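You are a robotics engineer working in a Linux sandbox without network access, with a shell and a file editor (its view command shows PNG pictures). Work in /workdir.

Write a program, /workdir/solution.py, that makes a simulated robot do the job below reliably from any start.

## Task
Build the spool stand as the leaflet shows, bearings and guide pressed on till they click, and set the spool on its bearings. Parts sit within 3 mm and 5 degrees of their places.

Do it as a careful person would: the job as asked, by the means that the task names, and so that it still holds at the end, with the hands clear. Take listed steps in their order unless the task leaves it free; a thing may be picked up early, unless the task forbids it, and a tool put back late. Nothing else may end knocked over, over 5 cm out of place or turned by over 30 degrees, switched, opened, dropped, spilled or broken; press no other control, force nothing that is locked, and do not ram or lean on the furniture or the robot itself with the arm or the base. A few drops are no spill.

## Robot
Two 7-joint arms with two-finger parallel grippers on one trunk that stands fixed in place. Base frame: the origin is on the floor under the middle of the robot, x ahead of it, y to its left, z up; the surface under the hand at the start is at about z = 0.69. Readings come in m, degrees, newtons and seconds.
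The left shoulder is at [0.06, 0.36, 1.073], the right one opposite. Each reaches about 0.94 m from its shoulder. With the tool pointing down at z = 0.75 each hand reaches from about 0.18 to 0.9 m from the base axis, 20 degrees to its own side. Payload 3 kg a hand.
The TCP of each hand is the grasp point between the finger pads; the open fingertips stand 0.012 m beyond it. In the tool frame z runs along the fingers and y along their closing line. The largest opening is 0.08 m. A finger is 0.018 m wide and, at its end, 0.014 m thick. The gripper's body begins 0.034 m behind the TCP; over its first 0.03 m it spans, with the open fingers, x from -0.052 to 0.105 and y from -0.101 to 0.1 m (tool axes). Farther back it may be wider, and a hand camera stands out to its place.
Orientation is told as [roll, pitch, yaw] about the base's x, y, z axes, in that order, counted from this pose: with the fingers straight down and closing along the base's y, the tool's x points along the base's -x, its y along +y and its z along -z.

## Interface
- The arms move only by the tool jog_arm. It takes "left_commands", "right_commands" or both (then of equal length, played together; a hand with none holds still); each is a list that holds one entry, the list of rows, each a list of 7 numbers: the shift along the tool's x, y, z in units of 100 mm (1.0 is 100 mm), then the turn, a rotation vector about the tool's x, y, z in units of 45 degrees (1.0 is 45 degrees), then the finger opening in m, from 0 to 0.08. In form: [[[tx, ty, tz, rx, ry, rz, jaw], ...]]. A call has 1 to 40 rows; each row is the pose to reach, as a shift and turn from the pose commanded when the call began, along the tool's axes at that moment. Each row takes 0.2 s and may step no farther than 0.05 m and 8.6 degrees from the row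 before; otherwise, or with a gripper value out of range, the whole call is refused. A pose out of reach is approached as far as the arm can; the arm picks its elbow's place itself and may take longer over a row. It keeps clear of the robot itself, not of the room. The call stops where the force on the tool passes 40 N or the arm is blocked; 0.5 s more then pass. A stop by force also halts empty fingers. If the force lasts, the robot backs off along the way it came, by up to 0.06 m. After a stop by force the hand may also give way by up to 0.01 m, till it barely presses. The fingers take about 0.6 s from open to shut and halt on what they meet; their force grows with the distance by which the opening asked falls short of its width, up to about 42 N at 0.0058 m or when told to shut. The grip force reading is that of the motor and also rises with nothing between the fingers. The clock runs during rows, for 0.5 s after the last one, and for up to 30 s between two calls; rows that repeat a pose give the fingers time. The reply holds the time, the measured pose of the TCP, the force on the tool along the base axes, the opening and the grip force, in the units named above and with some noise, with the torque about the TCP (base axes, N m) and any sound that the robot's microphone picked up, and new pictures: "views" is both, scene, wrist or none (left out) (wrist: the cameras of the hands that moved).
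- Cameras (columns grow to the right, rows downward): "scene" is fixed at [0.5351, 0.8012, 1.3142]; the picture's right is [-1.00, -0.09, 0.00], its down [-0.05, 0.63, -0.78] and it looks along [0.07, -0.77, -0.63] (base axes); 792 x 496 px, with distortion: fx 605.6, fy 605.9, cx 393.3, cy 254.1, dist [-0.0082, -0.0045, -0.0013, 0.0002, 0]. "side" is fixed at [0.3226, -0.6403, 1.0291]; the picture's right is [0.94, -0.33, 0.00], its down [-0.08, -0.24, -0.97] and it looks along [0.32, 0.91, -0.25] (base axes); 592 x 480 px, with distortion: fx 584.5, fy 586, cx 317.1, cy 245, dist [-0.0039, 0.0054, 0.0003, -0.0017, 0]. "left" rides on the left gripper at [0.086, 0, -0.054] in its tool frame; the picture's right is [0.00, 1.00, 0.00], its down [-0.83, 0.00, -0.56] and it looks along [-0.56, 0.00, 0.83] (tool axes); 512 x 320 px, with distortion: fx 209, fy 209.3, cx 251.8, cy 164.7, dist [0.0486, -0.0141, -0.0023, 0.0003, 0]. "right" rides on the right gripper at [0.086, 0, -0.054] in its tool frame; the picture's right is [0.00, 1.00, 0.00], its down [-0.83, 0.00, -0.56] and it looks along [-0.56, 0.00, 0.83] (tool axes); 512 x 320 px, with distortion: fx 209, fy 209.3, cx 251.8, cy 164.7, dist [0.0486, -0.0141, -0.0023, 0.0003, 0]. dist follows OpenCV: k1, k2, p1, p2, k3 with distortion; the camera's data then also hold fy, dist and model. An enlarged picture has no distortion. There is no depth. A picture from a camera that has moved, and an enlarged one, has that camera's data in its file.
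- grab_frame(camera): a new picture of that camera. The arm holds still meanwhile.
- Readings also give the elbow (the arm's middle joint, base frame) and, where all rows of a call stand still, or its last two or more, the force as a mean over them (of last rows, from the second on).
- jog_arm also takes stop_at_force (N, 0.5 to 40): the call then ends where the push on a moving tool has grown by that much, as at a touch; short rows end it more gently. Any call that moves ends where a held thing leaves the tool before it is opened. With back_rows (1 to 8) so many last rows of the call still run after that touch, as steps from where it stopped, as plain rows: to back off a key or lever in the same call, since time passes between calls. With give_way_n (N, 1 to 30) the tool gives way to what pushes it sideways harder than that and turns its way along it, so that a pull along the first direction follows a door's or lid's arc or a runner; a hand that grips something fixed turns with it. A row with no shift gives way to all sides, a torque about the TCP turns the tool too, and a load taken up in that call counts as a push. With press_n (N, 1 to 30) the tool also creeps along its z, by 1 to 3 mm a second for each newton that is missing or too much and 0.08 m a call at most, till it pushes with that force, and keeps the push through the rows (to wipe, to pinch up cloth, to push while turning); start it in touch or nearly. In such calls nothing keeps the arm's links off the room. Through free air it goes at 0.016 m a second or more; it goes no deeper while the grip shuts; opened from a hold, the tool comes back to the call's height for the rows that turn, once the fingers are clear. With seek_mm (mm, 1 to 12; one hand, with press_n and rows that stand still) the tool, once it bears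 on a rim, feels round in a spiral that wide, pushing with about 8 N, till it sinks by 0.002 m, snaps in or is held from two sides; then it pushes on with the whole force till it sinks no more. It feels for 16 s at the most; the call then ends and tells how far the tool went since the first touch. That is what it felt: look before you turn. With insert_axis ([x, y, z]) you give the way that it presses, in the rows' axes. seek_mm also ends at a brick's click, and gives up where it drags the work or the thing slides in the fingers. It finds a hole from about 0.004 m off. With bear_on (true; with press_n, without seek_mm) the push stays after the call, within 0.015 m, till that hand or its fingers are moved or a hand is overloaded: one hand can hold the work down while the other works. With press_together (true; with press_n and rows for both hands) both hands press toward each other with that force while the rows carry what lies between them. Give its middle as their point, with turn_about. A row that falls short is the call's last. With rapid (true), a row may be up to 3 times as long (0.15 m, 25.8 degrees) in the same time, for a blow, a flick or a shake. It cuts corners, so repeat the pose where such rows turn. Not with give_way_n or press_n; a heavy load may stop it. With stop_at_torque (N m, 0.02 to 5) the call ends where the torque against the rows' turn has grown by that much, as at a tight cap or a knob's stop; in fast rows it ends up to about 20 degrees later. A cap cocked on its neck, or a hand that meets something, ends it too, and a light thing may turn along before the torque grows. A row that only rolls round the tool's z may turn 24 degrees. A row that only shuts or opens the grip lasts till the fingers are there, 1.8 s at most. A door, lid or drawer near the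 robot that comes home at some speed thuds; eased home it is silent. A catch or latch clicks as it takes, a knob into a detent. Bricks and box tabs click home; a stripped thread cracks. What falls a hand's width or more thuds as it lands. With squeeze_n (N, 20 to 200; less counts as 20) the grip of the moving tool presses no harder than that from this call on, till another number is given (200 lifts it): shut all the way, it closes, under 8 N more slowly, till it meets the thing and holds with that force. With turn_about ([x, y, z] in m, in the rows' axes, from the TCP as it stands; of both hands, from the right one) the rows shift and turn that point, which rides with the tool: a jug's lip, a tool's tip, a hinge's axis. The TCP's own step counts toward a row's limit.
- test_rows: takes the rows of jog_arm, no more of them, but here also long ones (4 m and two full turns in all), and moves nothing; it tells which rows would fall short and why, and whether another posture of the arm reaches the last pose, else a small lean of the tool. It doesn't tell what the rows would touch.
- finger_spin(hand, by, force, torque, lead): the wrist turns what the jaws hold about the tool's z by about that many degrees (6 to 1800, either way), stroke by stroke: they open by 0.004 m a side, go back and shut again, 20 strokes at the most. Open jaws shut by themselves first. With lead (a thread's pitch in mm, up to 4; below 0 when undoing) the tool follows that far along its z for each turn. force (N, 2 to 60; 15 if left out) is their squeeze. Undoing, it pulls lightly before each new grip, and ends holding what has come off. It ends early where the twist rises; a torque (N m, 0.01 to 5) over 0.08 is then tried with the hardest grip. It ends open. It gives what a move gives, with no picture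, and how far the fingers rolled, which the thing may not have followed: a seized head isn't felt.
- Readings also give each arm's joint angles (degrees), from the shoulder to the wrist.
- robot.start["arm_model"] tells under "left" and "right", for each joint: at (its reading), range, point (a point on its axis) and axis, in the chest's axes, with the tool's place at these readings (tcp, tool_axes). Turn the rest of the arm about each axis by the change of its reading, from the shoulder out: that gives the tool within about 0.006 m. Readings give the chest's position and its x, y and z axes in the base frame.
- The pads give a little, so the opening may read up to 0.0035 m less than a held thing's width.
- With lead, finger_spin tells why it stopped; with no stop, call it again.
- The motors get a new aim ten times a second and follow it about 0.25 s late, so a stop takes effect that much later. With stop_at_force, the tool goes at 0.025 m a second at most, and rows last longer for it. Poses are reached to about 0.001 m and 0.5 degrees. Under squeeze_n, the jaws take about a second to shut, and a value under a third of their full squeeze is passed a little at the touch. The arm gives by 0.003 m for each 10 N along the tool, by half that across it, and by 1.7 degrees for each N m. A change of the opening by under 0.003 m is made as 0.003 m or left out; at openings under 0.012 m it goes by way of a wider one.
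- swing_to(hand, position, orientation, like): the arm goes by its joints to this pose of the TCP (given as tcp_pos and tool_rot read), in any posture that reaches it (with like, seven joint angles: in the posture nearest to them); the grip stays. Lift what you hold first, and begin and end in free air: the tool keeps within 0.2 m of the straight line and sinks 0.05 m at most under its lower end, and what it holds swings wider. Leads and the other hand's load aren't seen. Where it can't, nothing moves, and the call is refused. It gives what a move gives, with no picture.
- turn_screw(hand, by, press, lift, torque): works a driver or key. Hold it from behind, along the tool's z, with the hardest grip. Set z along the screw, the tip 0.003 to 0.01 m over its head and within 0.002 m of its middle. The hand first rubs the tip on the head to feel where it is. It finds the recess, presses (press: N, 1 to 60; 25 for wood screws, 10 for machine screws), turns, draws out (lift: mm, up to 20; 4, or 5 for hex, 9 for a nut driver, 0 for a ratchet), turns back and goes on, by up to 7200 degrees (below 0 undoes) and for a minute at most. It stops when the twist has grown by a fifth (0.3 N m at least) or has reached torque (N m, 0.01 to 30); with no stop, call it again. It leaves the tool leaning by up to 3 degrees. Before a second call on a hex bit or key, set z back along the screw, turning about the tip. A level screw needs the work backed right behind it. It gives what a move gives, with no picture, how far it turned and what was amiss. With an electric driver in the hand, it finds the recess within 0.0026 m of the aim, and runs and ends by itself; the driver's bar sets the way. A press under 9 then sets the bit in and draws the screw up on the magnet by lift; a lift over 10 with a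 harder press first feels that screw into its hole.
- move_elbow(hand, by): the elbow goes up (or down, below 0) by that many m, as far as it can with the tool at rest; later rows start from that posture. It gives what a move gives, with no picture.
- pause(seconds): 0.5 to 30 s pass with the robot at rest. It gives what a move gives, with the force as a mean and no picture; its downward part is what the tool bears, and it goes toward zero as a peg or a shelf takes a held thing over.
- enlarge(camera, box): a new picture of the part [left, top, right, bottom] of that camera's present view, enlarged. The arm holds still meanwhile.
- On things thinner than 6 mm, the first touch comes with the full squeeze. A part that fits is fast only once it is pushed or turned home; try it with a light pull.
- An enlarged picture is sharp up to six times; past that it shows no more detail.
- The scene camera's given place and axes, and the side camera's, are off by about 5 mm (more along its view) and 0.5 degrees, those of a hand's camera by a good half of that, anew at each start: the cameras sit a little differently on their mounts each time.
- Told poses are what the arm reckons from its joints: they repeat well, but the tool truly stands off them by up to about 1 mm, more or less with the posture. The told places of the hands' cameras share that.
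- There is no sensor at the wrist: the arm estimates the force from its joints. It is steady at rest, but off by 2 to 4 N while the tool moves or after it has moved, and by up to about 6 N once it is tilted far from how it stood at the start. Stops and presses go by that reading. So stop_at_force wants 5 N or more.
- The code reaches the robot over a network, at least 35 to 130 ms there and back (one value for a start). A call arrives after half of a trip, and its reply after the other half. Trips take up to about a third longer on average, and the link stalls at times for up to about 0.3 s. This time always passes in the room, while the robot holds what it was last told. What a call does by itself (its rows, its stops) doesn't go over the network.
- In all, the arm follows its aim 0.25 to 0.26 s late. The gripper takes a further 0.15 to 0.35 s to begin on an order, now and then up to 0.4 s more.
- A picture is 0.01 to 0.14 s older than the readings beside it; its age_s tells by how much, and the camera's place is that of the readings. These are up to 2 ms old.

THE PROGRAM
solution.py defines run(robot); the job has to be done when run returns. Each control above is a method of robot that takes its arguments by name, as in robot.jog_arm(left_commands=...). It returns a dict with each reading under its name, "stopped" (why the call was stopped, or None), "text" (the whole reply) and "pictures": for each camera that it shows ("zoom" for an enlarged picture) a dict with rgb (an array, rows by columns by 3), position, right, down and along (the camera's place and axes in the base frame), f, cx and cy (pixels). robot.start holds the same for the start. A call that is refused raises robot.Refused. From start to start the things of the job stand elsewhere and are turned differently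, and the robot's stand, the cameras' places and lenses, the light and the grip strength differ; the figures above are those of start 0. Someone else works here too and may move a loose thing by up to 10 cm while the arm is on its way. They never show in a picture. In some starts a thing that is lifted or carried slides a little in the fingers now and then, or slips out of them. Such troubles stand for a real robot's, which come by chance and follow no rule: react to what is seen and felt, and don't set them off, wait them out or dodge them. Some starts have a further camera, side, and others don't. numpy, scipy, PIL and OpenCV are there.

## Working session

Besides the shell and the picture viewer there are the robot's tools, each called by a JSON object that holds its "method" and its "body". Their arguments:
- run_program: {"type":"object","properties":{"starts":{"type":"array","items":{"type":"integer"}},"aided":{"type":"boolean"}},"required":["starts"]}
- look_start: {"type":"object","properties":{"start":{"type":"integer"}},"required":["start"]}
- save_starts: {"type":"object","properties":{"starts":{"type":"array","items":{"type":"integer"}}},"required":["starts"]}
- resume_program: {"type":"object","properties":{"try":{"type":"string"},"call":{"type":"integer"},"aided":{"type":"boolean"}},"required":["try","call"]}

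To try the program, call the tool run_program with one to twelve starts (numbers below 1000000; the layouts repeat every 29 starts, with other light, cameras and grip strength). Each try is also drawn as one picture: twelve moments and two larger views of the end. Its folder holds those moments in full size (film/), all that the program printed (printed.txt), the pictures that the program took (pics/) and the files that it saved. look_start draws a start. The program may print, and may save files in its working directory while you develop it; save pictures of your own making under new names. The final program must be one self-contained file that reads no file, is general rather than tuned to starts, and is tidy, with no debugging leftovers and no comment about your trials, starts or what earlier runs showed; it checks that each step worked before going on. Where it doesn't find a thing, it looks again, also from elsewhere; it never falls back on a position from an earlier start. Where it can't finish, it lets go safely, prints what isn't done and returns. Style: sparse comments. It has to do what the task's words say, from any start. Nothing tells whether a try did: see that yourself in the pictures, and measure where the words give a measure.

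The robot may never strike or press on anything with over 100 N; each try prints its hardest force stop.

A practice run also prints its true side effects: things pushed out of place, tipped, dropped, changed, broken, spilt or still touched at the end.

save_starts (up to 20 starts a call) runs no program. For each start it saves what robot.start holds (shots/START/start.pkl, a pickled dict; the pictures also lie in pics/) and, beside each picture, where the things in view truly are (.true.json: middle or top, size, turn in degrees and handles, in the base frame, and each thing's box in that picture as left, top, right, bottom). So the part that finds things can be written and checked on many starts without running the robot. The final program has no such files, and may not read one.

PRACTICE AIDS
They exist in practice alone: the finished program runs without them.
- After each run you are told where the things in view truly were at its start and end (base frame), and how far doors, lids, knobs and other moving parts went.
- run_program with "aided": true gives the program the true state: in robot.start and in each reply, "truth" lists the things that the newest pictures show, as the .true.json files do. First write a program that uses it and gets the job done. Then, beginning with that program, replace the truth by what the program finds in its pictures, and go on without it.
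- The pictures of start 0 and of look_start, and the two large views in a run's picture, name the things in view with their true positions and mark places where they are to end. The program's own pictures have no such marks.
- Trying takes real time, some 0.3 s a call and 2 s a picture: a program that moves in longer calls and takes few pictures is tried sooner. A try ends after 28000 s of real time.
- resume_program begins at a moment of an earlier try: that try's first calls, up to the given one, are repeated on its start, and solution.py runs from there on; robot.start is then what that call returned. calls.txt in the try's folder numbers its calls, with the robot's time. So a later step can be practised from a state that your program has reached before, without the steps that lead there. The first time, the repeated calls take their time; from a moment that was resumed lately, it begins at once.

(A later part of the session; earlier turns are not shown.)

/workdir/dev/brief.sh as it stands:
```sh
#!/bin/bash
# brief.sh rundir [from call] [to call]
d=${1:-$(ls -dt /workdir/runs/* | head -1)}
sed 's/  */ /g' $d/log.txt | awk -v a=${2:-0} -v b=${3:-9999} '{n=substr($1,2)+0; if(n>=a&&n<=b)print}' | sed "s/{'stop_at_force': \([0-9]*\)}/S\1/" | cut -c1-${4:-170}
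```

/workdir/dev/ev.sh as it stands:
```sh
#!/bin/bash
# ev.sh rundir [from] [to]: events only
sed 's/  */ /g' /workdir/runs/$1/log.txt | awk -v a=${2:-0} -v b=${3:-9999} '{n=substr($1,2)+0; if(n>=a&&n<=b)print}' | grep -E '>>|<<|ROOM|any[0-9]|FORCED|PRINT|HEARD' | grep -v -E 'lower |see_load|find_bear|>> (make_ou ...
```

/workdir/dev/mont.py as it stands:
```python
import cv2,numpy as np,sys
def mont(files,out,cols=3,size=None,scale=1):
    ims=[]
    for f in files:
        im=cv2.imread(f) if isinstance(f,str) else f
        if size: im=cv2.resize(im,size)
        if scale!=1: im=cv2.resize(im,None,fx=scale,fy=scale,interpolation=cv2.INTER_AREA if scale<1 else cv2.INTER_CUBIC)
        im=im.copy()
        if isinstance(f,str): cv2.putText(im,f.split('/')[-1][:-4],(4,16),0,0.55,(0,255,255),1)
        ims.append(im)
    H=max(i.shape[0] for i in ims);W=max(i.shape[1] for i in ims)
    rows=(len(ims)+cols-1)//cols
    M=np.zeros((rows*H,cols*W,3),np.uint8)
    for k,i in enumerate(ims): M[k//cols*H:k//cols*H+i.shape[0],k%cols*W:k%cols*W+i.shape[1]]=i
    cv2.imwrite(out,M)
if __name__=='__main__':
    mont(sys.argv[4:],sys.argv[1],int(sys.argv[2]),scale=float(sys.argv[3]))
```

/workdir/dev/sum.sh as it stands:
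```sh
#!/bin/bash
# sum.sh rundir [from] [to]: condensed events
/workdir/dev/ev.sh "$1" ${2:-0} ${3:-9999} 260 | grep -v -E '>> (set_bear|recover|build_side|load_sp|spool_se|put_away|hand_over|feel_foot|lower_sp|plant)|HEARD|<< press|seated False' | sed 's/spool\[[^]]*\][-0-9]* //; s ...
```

{"method": "run_program", "body": {"starts": [67,68,69,70,71,72,73,74,75,76,77,78], "aided": true}}

```text
start 67: the program ran to its end; ended at 668 s after 287 calls; force stops 0; side effects: none; picture: runs/060_start67/film.png
truly, at the start (base frame, m): stand base middle [0.689, 0.125, 0.698], turned -11.0 degrees; side frame middle [0.554, 0.362, 0.699], turned -120.0 degrees; side frame middle [0.707, 0.27, 0.699], turned 38.0 degrees; sample spool middle [0.657, -0.064, 0.766], turned 4.0 degrees; ball bearing middle [0.53, 0.187, 0.705], turned -85.0 degrees; ball bearing middle [0.535, 0.135, 0.705], turned -85.0 degrees; ball bearing middle [0.539, 0.082, 0.705], turned -85.0 degrees; ball bearing middle [0.543, 0.029, 0.705], turned -85.0 degrees; filament guide middle [0.547, -0.024, 0.733], turned -85.0 degrees; peg board middle [0.539, 0.082, 0.699], turned -85.0 degrees; spool cradle middle [0.657, -0.064, 0.698], turned 4.0 degrees
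truly, at the end (base frame, m): stand base middle [0.676, 0.278, 0.698], turned -24.0 degrees; side frame middle [0.675, 0.304, 0.721], turned -24.0 degrees; side frame middle [0.655, 0.261, 0.721], turned 156.0 degrees; sample spool middle [0.665, 0.282, 0.793], turned -25.0 degrees; ball bearing middle [0.635, 0.318, 0.724], turned -25.0 degrees; ball bearing middle [0.712, 0.283, 0.724], turned -25.0 degrees; ball bearing middle [0.695, 0.247, 0.724], turned -25.0 degrees; ball bearing middle [0.619, 0.282, 0.724], turned 162.0 degrees; filament guide middle [0.74, 0.249, 0.735], turned -25.0 degrees; roller middle [0.765, -0.489, 0.749], turned -90.0 degrees; roller middle [0.771, -0.541, 0.749], turned -90.0 degrees
truly, parts that move: spare teaching panel stop button slides from 0 (shut) to 5 (open) mm: 0 at the start, 0 to 0 on the way, 0 at the end
The stand is built and carries the spool.

start 68: the program ran to its end; ended at 625 s after 279 calls; force stops 0; side effects: none; picture: runs/060_start68/film.png
truly, at the start (base frame, m): stand base middle [0.736, 0.056, 0.698], turned 10.0 degrees; side frame middle [0.591, 0.372, 0.699], turned 46.0 degrees; side frame middle [0.672, 0.22, 0.699], turned 155.0 degrees; sample spool middle [0.779, -0.057, 0.766], turned -8.0 degrees; ball bearing middle [0.581, 0.096, 0.705], turned -90.0 degrees; ball bearing middle [0.581, 0.043, 0.705], turned -90.0 degrees; ball bearing middle [0.58, -0.01, 0.705], turned -90.0 degrees; ball bearing middle [0.58, -0.063, 0.705], turned -90.0 degrees; filament guide middle [0.58, -0.116, 0.733], turned -90.0 degrees; peg board middle [0.58, -0.01, 0.699], turned -90.0 degrees; spool cradle middle [0.779, -0.057, 0.698], turned -8.0 degrees
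truly, at the end (base frame, m): stand base middle [0.714, 0.191, 0.698], turned 25.0 degrees; side frame middle [0.693, 0.208, 0.721], turned 25.0 degrees; side frame middle [0.713, 0.165, 0.721], turned -155.0 degrees; sample spool middle [0.704, 0.186, 0.793], turned 25.0 degrees; ball bearing middle [0.657, 0.186, 0.724], turned -155.0 degrees; ball bearing middle [0.733, 0.222, 0.724], turned 46.0 degrees; ball bearing middle [0.75, 0.186, 0.724], turned 25.0 degrees; ball bearing middle [0.674, 0.151, 0.724], turned 25.0 degrees; filament guide middle [0.777, 0.221, 0.735], turned -154.0 degrees
truly, parts that move: spare teaching panel stop button slides from 0 (shut) to 5 (open) mm: 0 at the start, 0 to 0 on the way, 0 at the end
The stand is built and carries the spool.

start 69: the program ran to its end; ended at 908 s after 376 calls; force stops 0; side effects: none; picture: runs/060_start69/film.png
truly, at the start (base frame, m): stand base middle [0.755, 0.095, 0.698], turned -87.0 degrees; side frame middle [0.637, 0.295, 0.699], turned -91.0 degrees; side frame middle [0.745, 0.309, 0.699], turned -86.0 degrees; sample spool middle [0.769, -0.118, 0.766], turned -2.0 degrees; ball bearing middle [0.62, 0.157, 0.705], turned -82.0 degrees; ball bearing middle [0.627, 0.104, 0.705], turned -82.0 degrees; ball bearing middle [0.635, 0.052, 0.705], turned -82.0 degrees; ball bearing middle [0.642, -0.001, 0.705], turned -82.0 degrees; filament guide middle [0.65, -0.053, 0.733], turned -82.0 degrees; peg board middle [0.635, 0.052, 0.699], turned -82.0 degrees; spool cradle middle [0.769, -0.118, 0.698], turned -2.0 degrees
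truly, at the end (base frame, m): stand base middle [0.691, 0.312, 0.698], turned -82.0 degrees; side frame middle [0.713, 0.327, 0.721], turned -82.0 degrees; side frame middle [0.666, 0.321, 0.721], turned 98.0 degrees; sample spool middle [0.69, 0.324, 0.793], turned 98.0 degrees; ball bearing middle [0.703, 0.368, 0.724], turned -82.0 degrees; ball bearing middle [0.715, 0.285, 0.724], turned -82.0 degrees; ball bearing middle [0.676, 0.28, 0.724], turned 98.0 degrees; ball bearing middle [0.664, 0.363, 0.724], turned 98.0 degrees; filament guide middle [0.701, 0.243, 0.735], turned -82.0 degrees
the first frame: the frame is not where it was
The stand is built and carries the spool.

start 70: the program ran to its end; ended at 1576 s after 712 calls; force stops 0; side effects: none; picture: runs/060_start70/film.png
truly, at the start (base frame, m): stand base middle [0.799, 0.036, 0.698], turned 87.0 degrees; side frame middle [0.642, 0.294, 0.699], turned -91.0 degrees; side frame middle [0.8, 0.223, 0.699], turned 61.0 degrees; sample spool middle [0.748, -0.149, 0.766], turned 13.0 degrees; ball bearing middle [0.626, 0.012, 0.705], turned -89.0 degrees; ball bearing middle [0.627, -0.041, 0.705], turned -89.0 degrees; ball bearing middle [0.628, -0.094, 0.705], turned -89.0 degrees; ball bearing middle [0.629, -0.147, 0.705], turned -89.0 degrees; filament guide middle [0.63, -0.2, 0.733], turned -89.0 degrees; peg board middle [0.628, -0.094, 0.699], turned -89.0 degrees; spool cradle middle [0.748, -0.149, 0.698], turned 13.0 degrees
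truly, at the end (base frame, m): stand base middle [0.685, 0.151, 0.698], turned 88.0 degrees; side frame middle [0.662, 0.139, 0.721], turned 88.0 degrees; side frame middle [0.708, 0.138, 0.721], turned -92.0 degrees; sample spool middle [0.684, 0.139, 0.793], turned 89.0 degrees; ball bearing middle [0.664, 0.097, 0.724], turned 88.0 degrees; ball bearing middle [0.667, 0.181, 0.724], turned 89.0 degrees; ball bearing middle [0.705, 0.18, 0.724], turned 82.0 degrees; ball bearing middle [0.703, 0.096, 0.724], turned 80.0 degrees; filament guide middle [0.687, 0.221, 0.735], turned -91.0 degrees
the first frame: the bearing slipped out of the left hand
the first frame: the bearing slipped out of the left hand
the second frame: the bearing slipped out of the left hand
the second frame: the bearing slipped out of the left hand
the second frame: the frame slipped out of the left hand
the second frame: the frame slipped out of the left hand
The stand is built and carries the spool.

start 71: the program ran to its end; ended at 856 s after 363 calls; force stops 0; side effects: none; picture: runs/060_start71/film.png
truly, at the start (base frame, m): stand base middle [0.798, -0.074, 0.698], turned -147.0 degrees; side frame middle [0.601, 0.175, 0.699], turned -93.0 degrees; side frame middle [0.748, 0.109, 0.699], turned -135.0 degrees; sample spool middle [0.775, -0.268, 0.766], turned -9.0 degrees; ball bearing middle [0.619, -0.03, 0.705], turned -87.0 degrees; ball bearing middle [0.623, -0.083, 0.705], turned -87.0 degrees; ball bearing middle [0.626, -0.136, 0.705], turned -87.0 degrees; ball bearing middle [0.629, -0.189, 0.705], turned -87.0 degrees; filament guide middle [0.632, -0.242, 0.733], turned -87.0 degrees; spool cradle middle [0.775, -0.268, 0.698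], turned -9.0 degrees; peg board middle [0.626, -0.136, 0.699], turned -87.0 degrees
truly, at the end (base frame, m): stand base middle [0.667, 0.124, 0.698], turned -146.0 degrees; side frame middle [0.69, 0.111, 0.721], turned -146.0 degrees; side frame middle [0.664, 0.15, 0.721], turned 34.0 degrees; sample spool middle [0.677, 0.13, 0.793], turned -146.0 degrees; ball bearing middle [0.723, 0.138, 0.724], turned -146.0 degrees; ball bearing middle [0.653, 0.091, 0.724], turned -146.0 degrees; ball bearing middle [0.631, 0.124, 0.724], turned 33.0 degrees; ball bearing middle [0.701, 0.171, 0.724], turned 33.0 degrees; filament guide middle [0.609, 0.085, 0.735], turned 35.0 degrees
the second frame: the frame is not where it was
The stand is built and carries the spool.

start 72: the program ran to its end; ended at 751 s after 322 calls; force stops 0; side effects: none; picture: runs/060_start72/film.png
truly, at the start (base frame, m): stand base middle [0.743, -0.064, 0.698], turned -143.0 degrees; side frame middle [0.575, 0.138, 0.699], turned -79.0 degrees; side frame middle [0.809, 0.137, 0.699], turned -127.0 degrees; sample spool middle [0.776, -0.228, 0.766], turned -16.0 degrees; ball bearing middle [0.592, 0.0, 0.705], turned -95.0 degrees; ball bearing middle [0.588, -0.053, 0.705], turned -95.0 degrees; ball bearing middle [0.584, -0.106, 0.705], turned -95.0 degrees; ball bearing middle [0.58, -0.159, 0.705], turned -95.0 degrees; filament guide middle [0.575, -0.212, 0.733], turned -95.0 degrees; peg board middle [0.584, -0.106, 0.699], turned -95.0 degrees; spool cradle middle [0.776, -0.228, 0.698], turned -16.0 degrees
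truly, at the end (base frame, m): stand base middle [0.72, 0.171, 0.698], turned -133.0 degrees; side frame middle [0.711, 0.196, 0.721], turned 46.0 degrees; side frame middle [0.745, 0.164, 0.721], turned -133.0 degrees; sample spool middle [0.729, 0.179, 0.793], turned -134.0 degrees; ball bearing middle [0.771, 0.197, 0.724], turned -134.0 degrees; ball bearing middle [0.714, 0.136, 0.724], turned -134.0 degrees; ball bearing middle [0.685, 0.163, 0.724], turned 47.0 degrees; ball bearing middle [0.743, 0.224, 0.724], turned 47.0 degrees; filament guide middle [0.672, 0.12, 0.735], turned -133.0 degrees
truly, parts that move: spare teaching panel stop button slides from 0 (shut) to 5 (open) mm: 0 at the start, 0 to 0 on the way, 0 at the end
the spool: the spool is not where it was
The stand is built and carries the spool.

start 73: the program ran to its end; ended at 788 s after 325 calls; force stops 0; side effects: none; picture: runs/060_start73/film.png
truly, at the start (base frame, m): stand base middle [0.809, -0.104, 0.698], turned 159.0 degrees; side frame middle [0.641, 0.193, 0.699], turned -96.0 degrees; side frame middle [0.728, 0.201, 0.699], turned -86.0 degrees; sample spool middle [0.815, -0.254, 0.766], turned -19.0 degrees; ball bearing middle [0.67, -0.018, 0.705], turned -95.0 degrees; ball bearing middle [0.665, -0.071, 0.705], turned -95.0 degrees; ball bearing middle [0.661, -0.124, 0.705], turned -95.0 degrees; ball bearing middle [0.656, -0.177, 0.705], turned -95.0 degrees; filament guide middle [0.651, -0.23, 0.733], turned -95.0 degrees; peg board middle [0.661, -0.124, 0.699], turned -95.0 degrees; spool cradle middle [0.815, -0.254, 0.698], turned -19.0 degrees
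truly, at the end (base frame, m): stand base middle [0.707, 0.15, 0.698], turned 157.0 degrees; side frame middle [0.727, 0.166, 0.721], turned -23.0 degrees; side frame middle [0.708, 0.124, 0.721], turned 157.0 degrees; sample spool middle [0.717, 0.145, 0.793], turned 155.0 degrees; ball bearing middle [0.749, 0.111, 0.724], turned 156.0 degrees; ball bearing middle [0.671, 0.144, 0.724], turned 156.0 degrees; ball bearing middle [0.687, 0.179, 0.724], turned -25.0 degrees; ball bearing middle [0.764, 0.146, 0.724], turned -28.0 degrees; filament guide middle [0.642, 0.178, 0.735], turned -22.0 degrees
truly, parts that move: spare teaching panel stop button slides from 0 (shut) to 5 (open) mm: 0 at the start, 0 to 0 on the way, 0 at the end
The stand is built and carries the spool.

start 74: the program ran to its end; ended at 712 s after 306 calls; force stops 0; side effects: none; picture: runs/060_start74/film.png
truly, at the start (base frame, m): stand base middle [0.731, 0.044, 0.698], turned 22.0 degrees; side frame middle [0.587, 0.303, 0.699], turned 114.0 degrees; side frame middle [0.724, 0.253, 0.699], turned -80.0 degrees; sample spool middle [0.766, -0.084, 0.766], turned -4.0 degrees; ball bearing middle [0.599, 0.161, 0.705], turned -97.0 degrees; ball bearing middle [0.593, 0.108, 0.705], turned -97.0 degrees; ball bearing middle [0.587, 0.056, 0.705], turned -97.0 degrees; ball bearing middle [0.581, 0.003, 0.705], turned -97.0 degrees; filament guide middle [0.575, -0.05, 0.733], turned -97.0 degrees; spool cradle middle [0.766, -0.084, 0.698], turned -4.0 degrees; peg board middle [0.587, 0.056, 0.699], turned -97.0 degrees
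truly, at the end (base frame, m): stand base middle [0.691, 0.32, 0.698], turned 27.0 degrees; side frame middle [0.67, 0.336, 0.721], turned 27.0 degrees; side frame middle [0.691, 0.294, 0.721], turned -153.0 degrees; sample spool middle [0.68, 0.315, 0.793], turned 26.0 degrees; ball bearing middle [0.634, 0.314, 0.724], turned -153.0 degrees; ball bearing middle [0.709, 0.352, 0.724], turned -153.0 degrees; ball bearing middle [0.727, 0.316, 0.724], turned -153.0 degrees; ball bearing middle [0.652, 0.278, 0.724], turned -153.0 degrees; filament guide middle [0.753, 0.352, 0.735], turned -153.0 degrees
The stand is built and carries the spool.

start 75: the program ran to its end; ended at 1035 s after 455 calls; force stops 0; side effects: none; picture: runs/060_start75/film.png
truly, at the start (base frame, m): stand base middle [0.758, -0.029, 0.698], turned -36.0 degrees; side frame middle [0.571, 0.193, 0.699], turned -99.0 degrees; side frame middle [0.738, 0.217, 0.699], turned -72.0 degrees; sample spool middle [0.757, -0.187, 0.766], turned -29.0 degrees; ball bearing middle [0.625, 0.007, 0.705], turned -98.0 degrees; ball bearing middle [0.618, -0.046, 0.705], turned -98.0 degrees; ball bearing middle [0.61, -0.098, 0.705], turned -98.0 degrees; ball bearing middle [0.602, -0.151, 0.705], turned -98.0 degrees; filament guide middle [0.595, -0.203, 0.733], turned -98.0 degrees; peg board middle [0.61, -0.098, 0.699], turned -98.0 degrees; spool cradle middle [0.757, -0.187, 0.698], turned -29.0 degrees
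truly, at the end (base frame, m): stand base middle [0.736, 0.264, 0.698], turned -41.0 degrees; side frame middle [0.712, 0.253, 0.721], turned 139.0 degrees; side frame middle [0.743, 0.289, 0.721], turned -41.0 degrees; sample spool middle [0.728, 0.272, 0.793], turned -41.0 degrees; ball bearing middle [0.708, 0.314, 0.724], turned -41.0 degrees; ball bearing middle [0.772, 0.259, 0.724], turned -46.0 degrees; ball bearing middle [0.746, 0.229, 0.724], turned 138.0 degrees; ball bearing middle [0.683, 0.284, 0.724], turned -17.0 degrees; filament guide middle [0.789, 0.218, 0.735], turned -41.0 degrees
truly, parts that move: spare teaching panel stop button slides from 0 (shut) to 5 (open) mm: 0 at the start, 0 to 0 on the way, 0 at the end
the first frame: the frame slipped out of the left hand
the second frame: no loose bearing is to be had
the spool: the spool has slid out to the fingertips
The stand is built and carries the spool.

start 76: the program ran to its end; ended at 705 s after 311 calls; force stops 0; side effects: none; picture: runs/060_start76/film.png
truly, at the start (base frame, m): stand base middle [0.739, 0.076, 0.698], turned -165.0 degrees; side frame middle [0.772, 0.248, 0.699], turned -86.0 degrees; side frame middle [0.648, 0.3, 0.699], turned -67.0 degrees; sample spool middle [0.753, -0.048, 0.766], turned -14.0 degrees; ball bearing middle [0.604, 0.12, 0.705], turned -93.0 degrees; ball bearing middle [0.602, 0.067, 0.705], turned -93.0 degrees; ball bearing middle [0.599, 0.014, 0.705], turned -93.0 degrees; ball bearing middle [0.596, -0.039, 0.705], turned -93.0 degrees; filament guide middle [0.593, -0.092, 0.733], turned -93.0 degrees; peg board middle [0.599, 0.014, 0.699], turned -93.0 degrees; spool cradle middle [0.753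, -0.048, 0.698], turned -14.0 degrees
truly, at the end (base frame, m): stand base middle [0.696, 0.26, 0.698], turned -159.0 degrees; side frame middle [0.699, 0.286, 0.721], turned 21.0 degrees; side frame middle [0.716, 0.242, 0.721], turned -159.0 degrees; sample spool middle [0.708, 0.263, 0.793], turned 21.0 degrees; ball bearing middle [0.753, 0.261, 0.724], turned -159.0 degrees; ball bearing middle [0.675, 0.23, 0.724], turned -159.0 degrees; ball bearing middle [0.661, 0.267, 0.724], turned 21.0 degrees; ball bearing middle [0.739, 0.298, 0.724], turned 21.0 degrees; filament guide middle [0.631, 0.234, 0.735], turned 22.0 degrees
The stand is built and carries the spool.

start 77: the program ran to its end; ended at 707 s after 305 calls; force stops 0; side effects: none; picture: runs/060_start77/film.png
truly, at the start (base frame, m): stand base middle [0.818, 0.196, 0.698], turned 108.0 degrees; side frame middle [0.618, 0.299, 0.699], turned -107.0 degrees; side frame middle [0.707, 0.276, 0.699], turned 87.0 degrees; sample spool middle [0.819, -0.039, 0.766], turned 4.0 degrees; ball bearing middle [0.635, 0.161, 0.705], turned -74.0 degrees; ball bearing middle [0.65, 0.11, 0.705], turned -74.0 degrees; ball bearing middle [0.665, 0.059, 0.705], turned -74.0 degrees; ball bearing middle [0.679, 0.008, 0.705], turned -74.0 degrees; filament guide middle [0.694, -0.043, 0.733], turned -74.0 degrees; spool cradle middle [0.819, -0.039, 0.698], turned 4.0 degrees; peg board middle [0.665, 0.059, 0.699], turned -74.0 degrees; roller middle [0.865, -0.489, 0.749], turned -90.0 degrees
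truly, at the end (base frame, m): stand base middle [0.666, 0.325, 0.698], turned 106.0 degrees; side frame middle [0.647, 0.306, 0.721], turned 106.0 degrees; side frame middle [0.691, 0.319, 0.721], turned -74.0 degrees; sample spool middle [0.669, 0.313, 0.793], turned -74.0 degrees; ball bearing middle [0.662, 0.267, 0.724], turned 105.0 degrees; ball bearing middle [0.639, 0.348, 0.724], turned 105.0 degrees; ball bearing middle [0.676, 0.358, 0.724], turned 101.0 degrees; ball bearing middle [0.699, 0.278, 0.724], turned 100.0 degrees; filament guide middle [0.647, 0.392, 0.735], turned -74.0 degrees
The stand is built and carries the spool.

start 78: the program ran to its end; ended at 1327 s after 576 calls; force stops 2, the hardest at 41 N; side effects: none; picture: runs/060_start78/film.png
truly, at the start (base frame, m): stand base middle [0.698, 0.027, 0.698], turned 23.0 degrees; side frame middle [0.608, 0.337, 0.699], turned -94.0 degrees; side frame middle [0.649, 0.198, 0.699], turned -43.0 degrees; sample spool middle [0.646, -0.133, 0.766], turned 11.0 degrees; ball bearing middle [0.518, 0.059, 0.705], turned -87.0 degrees; ball bearing middle [0.521, 0.006, 0.705], turned -87.0 degrees; ball bearing middle [0.524, -0.047, 0.705], turned -87.0 degrees; ball bearing middle [0.527, -0.1, 0.705], turned -87.0 degrees; filament guide middle [0.529, -0.153, 0.733], turned -87.0 degrees; spool cradle middle [0.646, -0.133, 0.698], turned 11.0 degrees; peg board middle [0.524, -0.047, 0.699], turned -87.0 degrees; roller middle [0.765, -0.539, 0.749], turned -90.0 degrees
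truly, at the end (base frame, m): stand base middle [0.628, 0.19, 0.698], turned 28.0 degrees; side frame middle [0.606, 0.205, 0.721], turned 28.0 degrees; side frame middle [0.628, 0.163, 0.721], turned -152.0 degrees; sample spool middle [0.646, -0.133, 0.766], turned 11.0 degrees; ball bearing middle [0.571, 0.182, 0.724], turned 28.0 degrees; ball bearing middle [0.645, 0.222, 0.724], turned 28.0 degrees; ball bearing middle [0.663, 0.187, 0.724], turned -152.0 degrees; ball bearing middle [0.589, 0.147, 0.724], turned -152.0 degrees; filament guide middle [0.491, -0.146, 0.7], turned -63.0 degrees; peg board middle [0.524, -0.047, 0.699], turned -87.0 degrees; spool cradle middle [0.646, -0.133, 0.698], turned 11.0 degrees; roller middle [0.765, -0.539, 0.749], turned -90.0 degrees
truly, parts that move: spare teaching panel stop button slides from 0 (shut) to 5 (open) mm: 0 at the start, 0 to 0 on the way, 0 at the end
the first frame: the bearing slipped out of the left hand
the second frame: the bearing slipped out of the left hand
the second frame: the frame slipped out of the left hand
the guide: the guide slipped out of the left hand
the guide: the fingers touched something on their way to the guide
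the guide: the fingers touched something on their way to the guide
the guide: the left arm was stopped: stopped in row 1 (left hand): the force on the tool passed its limit at 40 N (the readings are from after the stop); the commanded pose is now the measured one
the guide: the fingers touched something on their way to the guide
the guide: the left arm was stopped: stopped in row 1 (left hand): the force on the tool passed its limit at 41 N (the readings are from after the stop); the commanded pose is now the measured one
the guide: the fingers touched something on their way to the guide
```

```bash
cd /workdir; n=$(grep -m1 "guide slipped" runs/060_start78/log.txt | grep -o "^\[[0-9]*" | tr -d '['); echo $n; dev/brief.sh runs/060_start78 $((n-10)) $n 160 | grep -v "!!"; dev/sum.sh 060_start78 $n 9999 | cut -c1-150; grep "jog.*S10\|passed its" runs/060_start78/log.txt | tail -3 | cut -c1-150
```

```text
488
[478] jog l t=1080.8 [629.5 159.3 757.5] [ 0. -0.2 28.1] F [-0.8 -1.1 -1.3] w 0.0 q [ -5 113 43] 
[478] << press -0.6
[478] >> plant_guide
[478] >> pick left guide 0.034 
[479] jog l t=1082.1 [629.3 159.3 797.9] [ 0. -0.3 28.1] F [-1.8 -0.8 -2. ] w 0.0 q [ -6 114 43] 
[480] jog l t=1090.4 [555.4 -79.7 825.5] [ 15.8 21. -125.3] F [-0.1 -0.4 -0.6] w 0.034 q [ 4 106 -43] 
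[481] jog l t=1093.8 [ 532.1 -155.3 798.1] [ 0. 34.9 -177. ] F [ 0.3 -1. -1.4] w 0.034 q [ 4 99 -70] 
[482] jog l t=1095.0 [ 533.6 -155.3 798. ] [ 0. 34.9 -177. ] F [-0.4 -1.4 -0.9] w 0.034 q [ 4 98 -70] 
[483] fit145 teal share 0.48 [ 527.66 -152.75 689.72] rpy[-0.18 -0.07 93.08] moved [3.22 5.53 0. ] [-0.18 -0.07 -0.03]
[484] jog l t=1096.3 [ 527.7 -152.4 791.1] [ 0. 34.9 -177. ] F [-0.1 -0.5 -0.4] w 0.034 q [ 4 99 -68] 
[484] >> lower left 
[485] jog l t=1099.9 [ 527.7 -152.4 752.2] [ 0. 34.9 -177. ] F [ 0.2 -0.9 -0.4] w 0.034 q [ 2 96 -65] S10 
[485] << lower 0.48
[486] jog l t=1101.5 [ 527.8 -152.4 752.2] [ 0. 34.9 -177. ] F [ 0.3 -0.9 -0.3] w 0.0097 q [ 3 96 -65] 
[487] jog l t=1103.3 [ 527.6 -152.2 776.9] [ 0. 34.9 -177. ] F [-0.2 -0.4 -2.3] w 0.0097 q [ 3 98 -67] 
[487] >> feel_foot 
[488] jog l t=1105.2 [ 564.6 -110.6 877.6] [ 1.5 35.3 -159.9] F [-0.2 -1.1 -1. ] w 0.0 q [ 6 102 -69] stopped in row 6 (left hand): the held thing left the tool
[488] PRINT the guide: the guide slipped out of the left hand
[488] >> recover False
[488] PRINT the guide: the guide slipped out of the left hand
[505] any154 guide share 0.90 1.9s
[505] << make_out guide [ 523.86 -128.61 696.58] [-86.19 2.94 117.24] True tilt 86
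[505] ROOM base[626 190 706]28 guide[ 524 -129 697]117/tilt86
[505] >> move_aside guide
[505] >> pick left guide 0.036 
[510] PRINT the guide: the fingers touched something on their way to the guide
[526] any164 guide share 0.88 2.0s
[526] << make_out guide [ 524.43 -128.99 695.34] [ 86.65 -2.13 -62.7 ] True tilt 87
[526] ROOM base[626 190 706]28 guide[ 524 -129 695]-63/tilt87
[526] >> move_aside guide
[526] >> pick left guide 0.036 
[531] PRINT the guide: the fingers touched something on their way to the guide
[532] PRINT the guide: the left arm was stopped: stopped in row 1 (left hand): the force on the tool passed its limit at 40 N (the readings are from a
[548] any174 guide share 0.89 2.0s
[548] << make_out guide [ 524.37 -128.89 694.96] [-83.77 3.03 116.65] True tilt 84
[548] ROOM base[626 189 706]28 guide[ 524 -129 695]117/tilt84
[548] >> move_aside guide
[548] >> pick left guide 0.036 
[554] PRINT the guide: the fingers touched something on their way to the guide
[555] PRINT the guide: the left arm was stopped: stopped in row 1 (left hand): the force on the tool passed its limit at 41 N (the readings are from a
[571] any184 guide share 0.89 2.2s
[571] << make_out guide [ 524.45 -128.83 695.61] [-86.57 2.94 116.98] True tilt 87
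[571] ROOM base[627 190 706]28 guide[ 524 -129 696]117/tilt87
[571] >> move_aside guide
[571] >> pick left guide 0.036 
[576] PRINT the guide: the fingers touched something on their way to the guide
[555]     jog l t=1269.6 [ 466.2 -155.4  729.5] [  -0.1   34.9 -152. ] F [-0.9 -1.  -1.5] w 0.042 q [ -1  95 -51]  stopped in row 1 (left hand): the f
[555] !! recover the left arm was stopped: stopped in row 1 (left hand): the force on the tool passed its limit at 41 N (the readings are from after t
[555] PRINT the guide: the left arm was stopped: stopped in row 1 (left hand): the force on the tool passed its limit at 41 N (the readings are from a
```

```bash
cd /workdir; dev/brief.sh runs/060_start78 505 512 170 | grep -v "!!"; dev/brief.sh runs/060_start78 528 533 170 | grep -v "!!"; f=$(awk '/^\[50[6-9]\] fit/ {print $2}' runs/060_start78/log.txt | tail -1); python3 dev/mont.py /tmp/m.png 2 1.4 runs/060_start78/any154.jpg runs/060_start78/${f}_0.jpg
```

```text
[505] any154 guide share 0.90 1.9s
[505] << make_out guide [ 523.86 -128.61 696.58] rpy[-86.19 2.94 117.24] True tilt 86
[505] ROOM spool[ 645 -134 766]11 base[626 190 706]28 guide[ 524 -129 697]117/tilt86
[505] >> plant_guide
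[505] >> move_aside guide
[505] >> pick left guide 0.036 
[506] jog l t=1150.3 [ 460.2 -157.2 860. ] [ -0.1 0. -30. ] F [ 0.4 -0.6 0.1] w 0.0795 q [ 7 103 26] 
[507] jog l t=1158.5 [ 464.2 -158.8 742.9] [ 0.2 38.1 -152.6] F [-0.3 -1.4 -1.1] w 0.0357 q [ 3 95 -48] 
[508] fit155 teal share 0.81 [ 524.54 -128.44 693.89] rpy[-84.77 1.45 117.59] moved [-0.03 2.65 -0.86] [ 1.4 -0.46 -1.45]
[509] jog l t=1159.8 [ 465.8 -159.3 733.3] [ -0.1 36.6 -152.3] F [-1.1 -0.6 0.1] w 0.0357 q [ 4 94 -49] 
[509] >> lower left 
[510] jog l t=1161.2 [ 466.1 -159. 729.1] [ 0.3 36.5 -152.2] F [-0.7 0.6 1.1] w 0.0355 q [ 4 93 -48] S10 stopped in row 4 (left hand): touch
[510] << lower 19.65
[510] PRINT the guide: the fingers touched something on their way to the guide
[510] >> recover False
[511] jog l t=1162.6 [ 465.1 -155.6 729.5] [ 1. 36.3 -152. ] F [-7.1 12.7 7.6] w 0.0457 q [ 3 95 -47] 
[511] off [-0.9 3. 0.4] 0.9
[512] jog l t=1164.4 [ 434.3 -175.5 776.4] [ 0.3 36.5 -152.2] F [ 0.8 -0.8 -1.2] w 0.0475 q [ 6 97 -49] 
[528] jog l t=1213.5 [ 465.5 -159.9 741.4] [ 0.1 38.6 -152.7] F [-0.8 -0.8 -1. ] w 0.0363 q [ 0 94 -48] 
[529] fit165 teal share 0.79 [ 524.85 -128.31 695.6 ] rpy[ 85.59 -0.77 -62.61] moved [-0.4 0.31 -0.66] [-1.06 0.19 -1.35]
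[530] jog l t=1214.9 [ 466.5 -159.2 735.3] [ -0.1 37.5 -152.8] F [-0.4 -1.9 -0.4] w 0.0363 q [ 1 94 -49] 
[530] >> lower left 
[531] jog l t=1216.2 [ 466.6 -159.4 730. ] [ 0.2 37.5 -152.7] F [-0.8 0.9 1.3] w 0.0362 q [ 0 94 -49] S10 stopped in row 4 (left hand): touch
[531] << lower 19.78
[531] PRINT the guide: the fingers touched something on their way to the guide
[531] >> recover False
[532] jog l t=1217.3 [ 464.9 -156.9 731.3] [ 0.2 37.5 -152.6] F [-0.1 -1.6 -1.7] w 0.0418 q [ 0 94 -48] stopped in row 1 (left hand): the force on the tool passed its lim
[532] PRINT the guide: the left arm was stopped: stopped in row 1 (left hand): the force on the tool passed its limit at 40 N (the readings are from after the stop); the 
[532] >> recover False
[533] jog l t=1218.7 [ 463.8 -153.3 730.5] [ 0.5 37.3 -152.8] F [-8.6 12.2 4.8] w 0.0517 q [ 0 96 -48] 
[533] off [-2.3 5.2 0.5] 0.7
```

View /tmp/m.png

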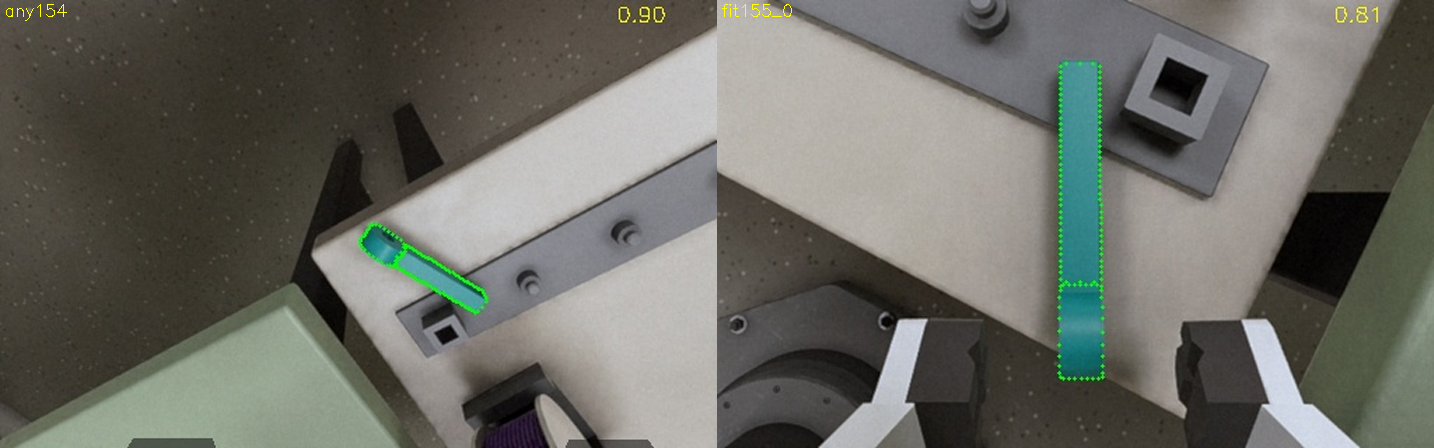

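```bash
cd /workdir; n=$(grep -m1 "PRINT the spool" runs/060_start72/log.txt | grep -o "^\[[0-9]*" | tr -d '['); dev/brief.sh runs/060_start72 $((n-2)) $((n+22)) 170 | grep "fit\|ROOM\|PRINT\|<<"; grep -m1 ROOM runs/060_start72/log.txt; echo; dev/sum.sh 060_start75 | grep -v "any[0-9]" | cut -c1-170 | sed -n '8,60p'
```

```text
[271] fit96 purple share 0.26 [ 758.81 -224.76 767.74] rpy[ -0.4 -0. -22.82] moved [30.08 0.42 1.74] [-0.4 -0.01 1.74]
[271] PRINT the spool: the spool is not where it was
[282] fit97 purple share 0.81 [ 773.77 -226.85 766. ] rpy[ 0. 0. -15.27] moved [-3.41 4.46 0. ] [ 0. 0. -1.27]
[282] fit98 purple share 0.95 [ 774.67 -229.82 766. ] rpy[ 0. 0. -16.71] moved [-1.82 1.8 0. ] [ 0. 0. -2.71]
[282] fit99 blue share 0.36 [718.47 170.29 706. ] rpy[ 0. 0. 46.35] moved [0.54 2.7 0. ] [0. 0. 1.35]
[282] fit100 blue share 0.40 [718.6 170.34 706. ] rpy[ 0. 0. -133.59] moved [-0.67 -2.65 0. ] [0. 0. 1.41]
[282] fit101 blue share 0.41 [721.08 169.46 706. ] rpy[ 0. 0. 46.44] moved [1.8 0.27 0. ] [0. 0. 1.44]
[282] fit102 blue share 0.47 [721.13 169.55 706. ] rpy[ 0. 0. -133.6] moved [-1.9 -0.3 0. ] [0. 0. 1.4]
[283] fit103 blue share 0.46 [719.07 170.98 706. ] rpy[ 0. 0. -133.55] moved [ 0.38 -2.47 0. ] [0. 0. 0.05]
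[284] ROOM spool[ 775 -230 766]-17/tilt0 base[719 171 706]-134
[284] << seated False [264.19 316.43 -27. ] rpy[ 0. 0. 116.83]
[287] fit104 purple share 0.92 [ 775.78 -228.58 766.01] rpy[ -0.07 3.25 -16.58] moved [0.71 1.5 0.01] [-0.07 3.25 0.14]
[289] << lower -0.73
[293] fit105 purple share 0.71 [661.5 79.83 900.34] rpy[ -0.19 -49.3 89.77] moved [-0.26 -0.14 -0.48] [-0.25 0.57 0.14]
[293] << near 0.71 0.86 [0.01 2.22]
[293] fit106 purple share 0.83 [662.75 74.74 903.01] rpy[ -0.12 -50.82 89.75] moved [ 0.14 -0.17 0.04] [-0.09 1.25 -0.16]
[17] ROOM spool[ 775 -229  766]-16 base[741 -64 706]-143 frame[551 132 694]-79 frame[790 150 694]-127 guide[ 576 -212  694]-95

[53] << make_out frame [705.24 419.73 701.34] [-10.67 -0.68 -90.19] True tilt 11
[83] ROOM base[761 -30 706]-36 frame[601 270 694]-93 frame[705 420 701]-90/tilt11 guide[ 596 -204 694]-98
[83] >> move_aside frame
[83] >> pick left frame 0.036 
[99] << make_out frame [704.31 430.22 693.66] [ 0.43 0.13 -89.89] False tilt 0
[99] >> move_aside frame
[99] >> pick left frame 0.036 
[128] ROOM base[737 264 706]-42 frame[705 429 694]-90 frame[576 562 694]-75 guide[ 595 -204 694]-98
[128] >> check_pins frame
[131] << gaps [None, None]
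[131] >> pick left bearing 0.04 
[150] >> pick left bearing 0.04 
[171] >> check_pins frame
[175] << gaps [-0.46, -0.23]
[175] >> pick left frame 0.036 
[194] >> pass_frame_back
[215] << insert 6.87
[224] >> check_pins frame
[227] << gaps [None, None]
[227] >> pick left bearing 0.04 
[227] >> pick left bearing 0.04 
[227] PRINT the second frame: no loose bearing is to be had
[244] << make_out frame [576.14 563.04 694.41] [ -0.27 0.11 -74.66] False tilt 0
[276] ROOM base[736 267 706]-42 frame[576 563 694]-75 guide[ 596 -203 694]-100
[276] >> check_pins frame
[280] << gaps [None, None]
[280] >> pick left bearing 0.04 
[284] >> pick left bearing 0.04 
[286] >> pick left bearing 0.04 
[306] >> pick left bearing 0.04 
[329] >> check_pins frame
[332] << gaps [0.47, -0.08]
[332] >> pick left frame 0.036 
[353] >> pass_frame_back
[373] << insert 7.41
[383] >> pick left guide 0.034 
[401] << insert 7.8
[404] >> pick left spool 0.08 
[415] << near 0.0 1.0 [0.04 1.3 ]
[415] PRINT the spool: the spool has slid out to the fingertips
[431] ROOM spool[621 176 766]-39/tilt0 base[738 264 706]-41
[431] >> pick left spool 0.08 
[433] << near 0.35 0.96 [0.01 3.92]
[448] << seated True [0.23 0.47 0.35] [-0.11 -0.38 0.17]
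[455] PRINT The stand is built and carries the spool.
```

```bash
cd /workdir; wc -l src/*.py; cat src/d_room.py
```

```text
  124 src/a_geom.py
  285 src/b_vision.py
  184 src/c_arm.py
  116 src/d_room.py
  187 src/e_survey.py
  264 src/f_hands.py
   42 src/g_push.py
  678 src/h_job.py
    4 src/z_run.py
 1884 total


# ---------------------------------------------------------------- what the hands have to keep off

def block(x0, x1, y0, y1, z0, z1, step=0.007):
    spans = ((x0, x1), (y0, y1), (z0, z1))
    points = np.array(list(itertools.product(*(np.linspace(a, b, int((b - a) / step) + 2) for a, b in spans))))
    return points[np.isclose(points[:, :, None], spans).any((1, 2))]


def drum(radius, z0, z1, step=0.007):
    points = block(-radius, radius, -radius, radius, z0, z1, step)
    points[:, :2] *= np.minimum(1, radius / (np.linalg.norm(points[:, :2], axis=1, keepdims=True) + 1e-9))
    return points


def frame_cloud(filled):
    """A frame's points, with a bearing on those of its pins that are filled."""
    plate = [FRAME.points(np.eye(4))[::2], block(-0.05, 0.05, 0.006, 0.014, -0.004, 0.004, 0.01)]
    return np.concatenate(plate + [drum(0.011 if full else 0.004, 0.005, 0.015) + pin for pin, full in zip(PINS, filled)])


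SAG = 0.008  # allowance for a load that slides down in the fingers
PEGS, PINS = (-0.106, -0.053, 0, 0.053, 0.106), [np.array([x, PIN_Y, 0]) for x in (-PIN_X, PIN_X)]
CLOUDS = {
    "base": block(-0.084, 0.084, -0.043, 0.043, -BASE_HEIGHT, 0, 0.009),
    "frame": frame_cloud((True, True)),
    "bearing": drum(0.011, -0.007, 0),
    "board": np.concatenate([block(-0.128, 0.128, -0.02, 0.02, -0.004, 0, 0.009), [(x, 0, 0.014) for x in PEGS]]),
    "guide": np.concatenate([block(-0.005, 0.005, -0.005, 0.005, 0, 0.056), block(-0.005, 0.005, -0.011, 0.011, 0.056, 0.078)]),
    "spool": put(turn("x", 90), drum(0.07, -0.023, 0.023, 0.01)),
    "toppled spool": drum(0.07, -0.023, 0.023, 0.01),
    "cradle": block(-0.05, 0.05, -0.03, 0.03, 0, 0.018, 0.009),
    "leaflet": block(0, 0, -0.23, 0.23, 0, 0.3, 0.012),
}


class Thing:
    """A thing at a pose, with the parts that are built onto it (at poses in its own axes).

    Unless it is askew, it is known to rest level at its first height."""

    def __init__(self, kind, at, askew=False):
        self.kind, self.at, self.askew, self.parts = kind, at, askew, []
        self.height, self.points = at[2, 3], CLOUDS[kind]

    @property
    def place(self):
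        return self.at[:3, 3]

    @property
    def level(self):
        return self.at if self.askew else flat(*self.place[:2], self.height, bearing_of(self.at[:3, 0]))

    @property
    def cloud(self):
        return put(self.at, np.concatenate([self.points] + [part.cloud for part in self.parts]))


def hand_boxes(jaw, solid):
    """Boxes (low corner, high corner) round the gripper's body, its camera and, last, the fingers; solid fills their gap."""
    boxes = [((-0.022, -0.104, -0.05), (0.022, 0.104, -0.034)), ((-0.032, -0.104, -0.105), (0.032, 0.104, -0.05)),
             ((-0.052, -0.018, -0.08), (0, 0.018, -0.036)), ((0, -0.024, -0.092), (0.107, 0.024, -0.036)),
             ((-0.034, -0.1, -0.14), (0.034, 0, -0.105))]
    for inner, outer, z0, z1 in ((0, 0.015, -0.008, 0.012), (0.002, 0.022, -0.021, -0.008), (0.006, 0.029, -0.034, -0.021)):
        inner, outer = 0 if solid else jaw / 2 + inner, jaw / 2 + outer
        boxes += [((-0.01, inner, z0), (0.01, outer, z1)), ((-0.01, -outer, z0), (0.01, -inner, z1))]
    return np.array(boxes)


def inset(outline, points):
    """How far points lie inside a convex outline."""
    return -(np.asarray(points)[..., :2] @ outline.equations[:, :2].T + outline.equations[:, 2]).max(-1)


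class Room:
    def __init__(self):
        self.things, self.top = [], None

    def all(self, *kinds):
        return [thing for thing in self.things if thing.kind in kinds]

    def one(self, kind):
        if not self.all(kind):
            raise Trouble(f"no {kind} is in sight")
        return self.all(kind)[0]

    def tree(self, skip=()):
        """The points of all things but these, and but what they rest on."""
        points = np.concatenate([t.cloud for t in self.things if t not in skip] + [[(9.0, 9.0, 9.0)]])
        return cKDTree(points[points[:, 2] > min((t.cloud[:, 2].min() + 0.003 * (1 + t.askew) for t in skip), default=0)])

    def distance(self, points, things):
        """Level distance from points to the nearest of these things."""
        cloud = np.concatenate([thing.cloud for thing in things] + [[(9.0, 9.0, 9.0)]])
        return cKDTree(cloud[:, :2]).query(np.asarray(points)[..., :2])[0]

    def clearance(self, arm, poses, jaw, skip=(), passing=False, limit=0.02):
        """For each tool pose, the gap (up to limit) between the things and the arm with its load; -1 out of reach."""
        poses, tree, boxes = np.array(poses).reshape(-1, 4, 4), self.tree(skip), hand_boxes(jaw, passing)
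        _, joints, room = arm.solve(poses, any_roll=passing)
        middle, half = boxes.mean(1), (boxes[:, 1] - boxes[:, 0]) / 2
        load, gaps = arm.load.cloud if arm.load else None, np.full(len(poses), -1.0)
        for k in np.flatnonzero(room > 0):
            at, (elbow, wrist) = poses[k], joints[k, 3:5]
            balls = np.array([put(at, (0, 0, -0.125)), put(at, (0, 0, -0.2)), wrist, 0.8 * wrist + 0.2 * elbow])
            gap = (tree.query(balls, distance_upper_bound=0.11)[0] - (0.05, 0.065, 0.085, 0.07)).min()
            near = put(inv(at), tree.data[tree.query_ball_point(put(at, (0, 0, -0.045)), 0.145 + limit)])
            near = near[near[:, 2] < 0.012 + limit]
            if len(near):
                gap = min(gap, np.linalg.norm((abs(near[:, None] - middle) - half).clip(0), axis=2).min())
            if arm.load:
                gap = min(gap, tree.query(put(at, load) - UP * SAG * passing, distance_upper_bound=limit)[0].min())
            height = put(at, middle)[:, 2] - half @ abs(at[2, :3]) - TABLE
            gaps[k] = min(gap, height[:-6].min(), limit) if height[-6:].min() > -0.002 else 0
        return gaps
```

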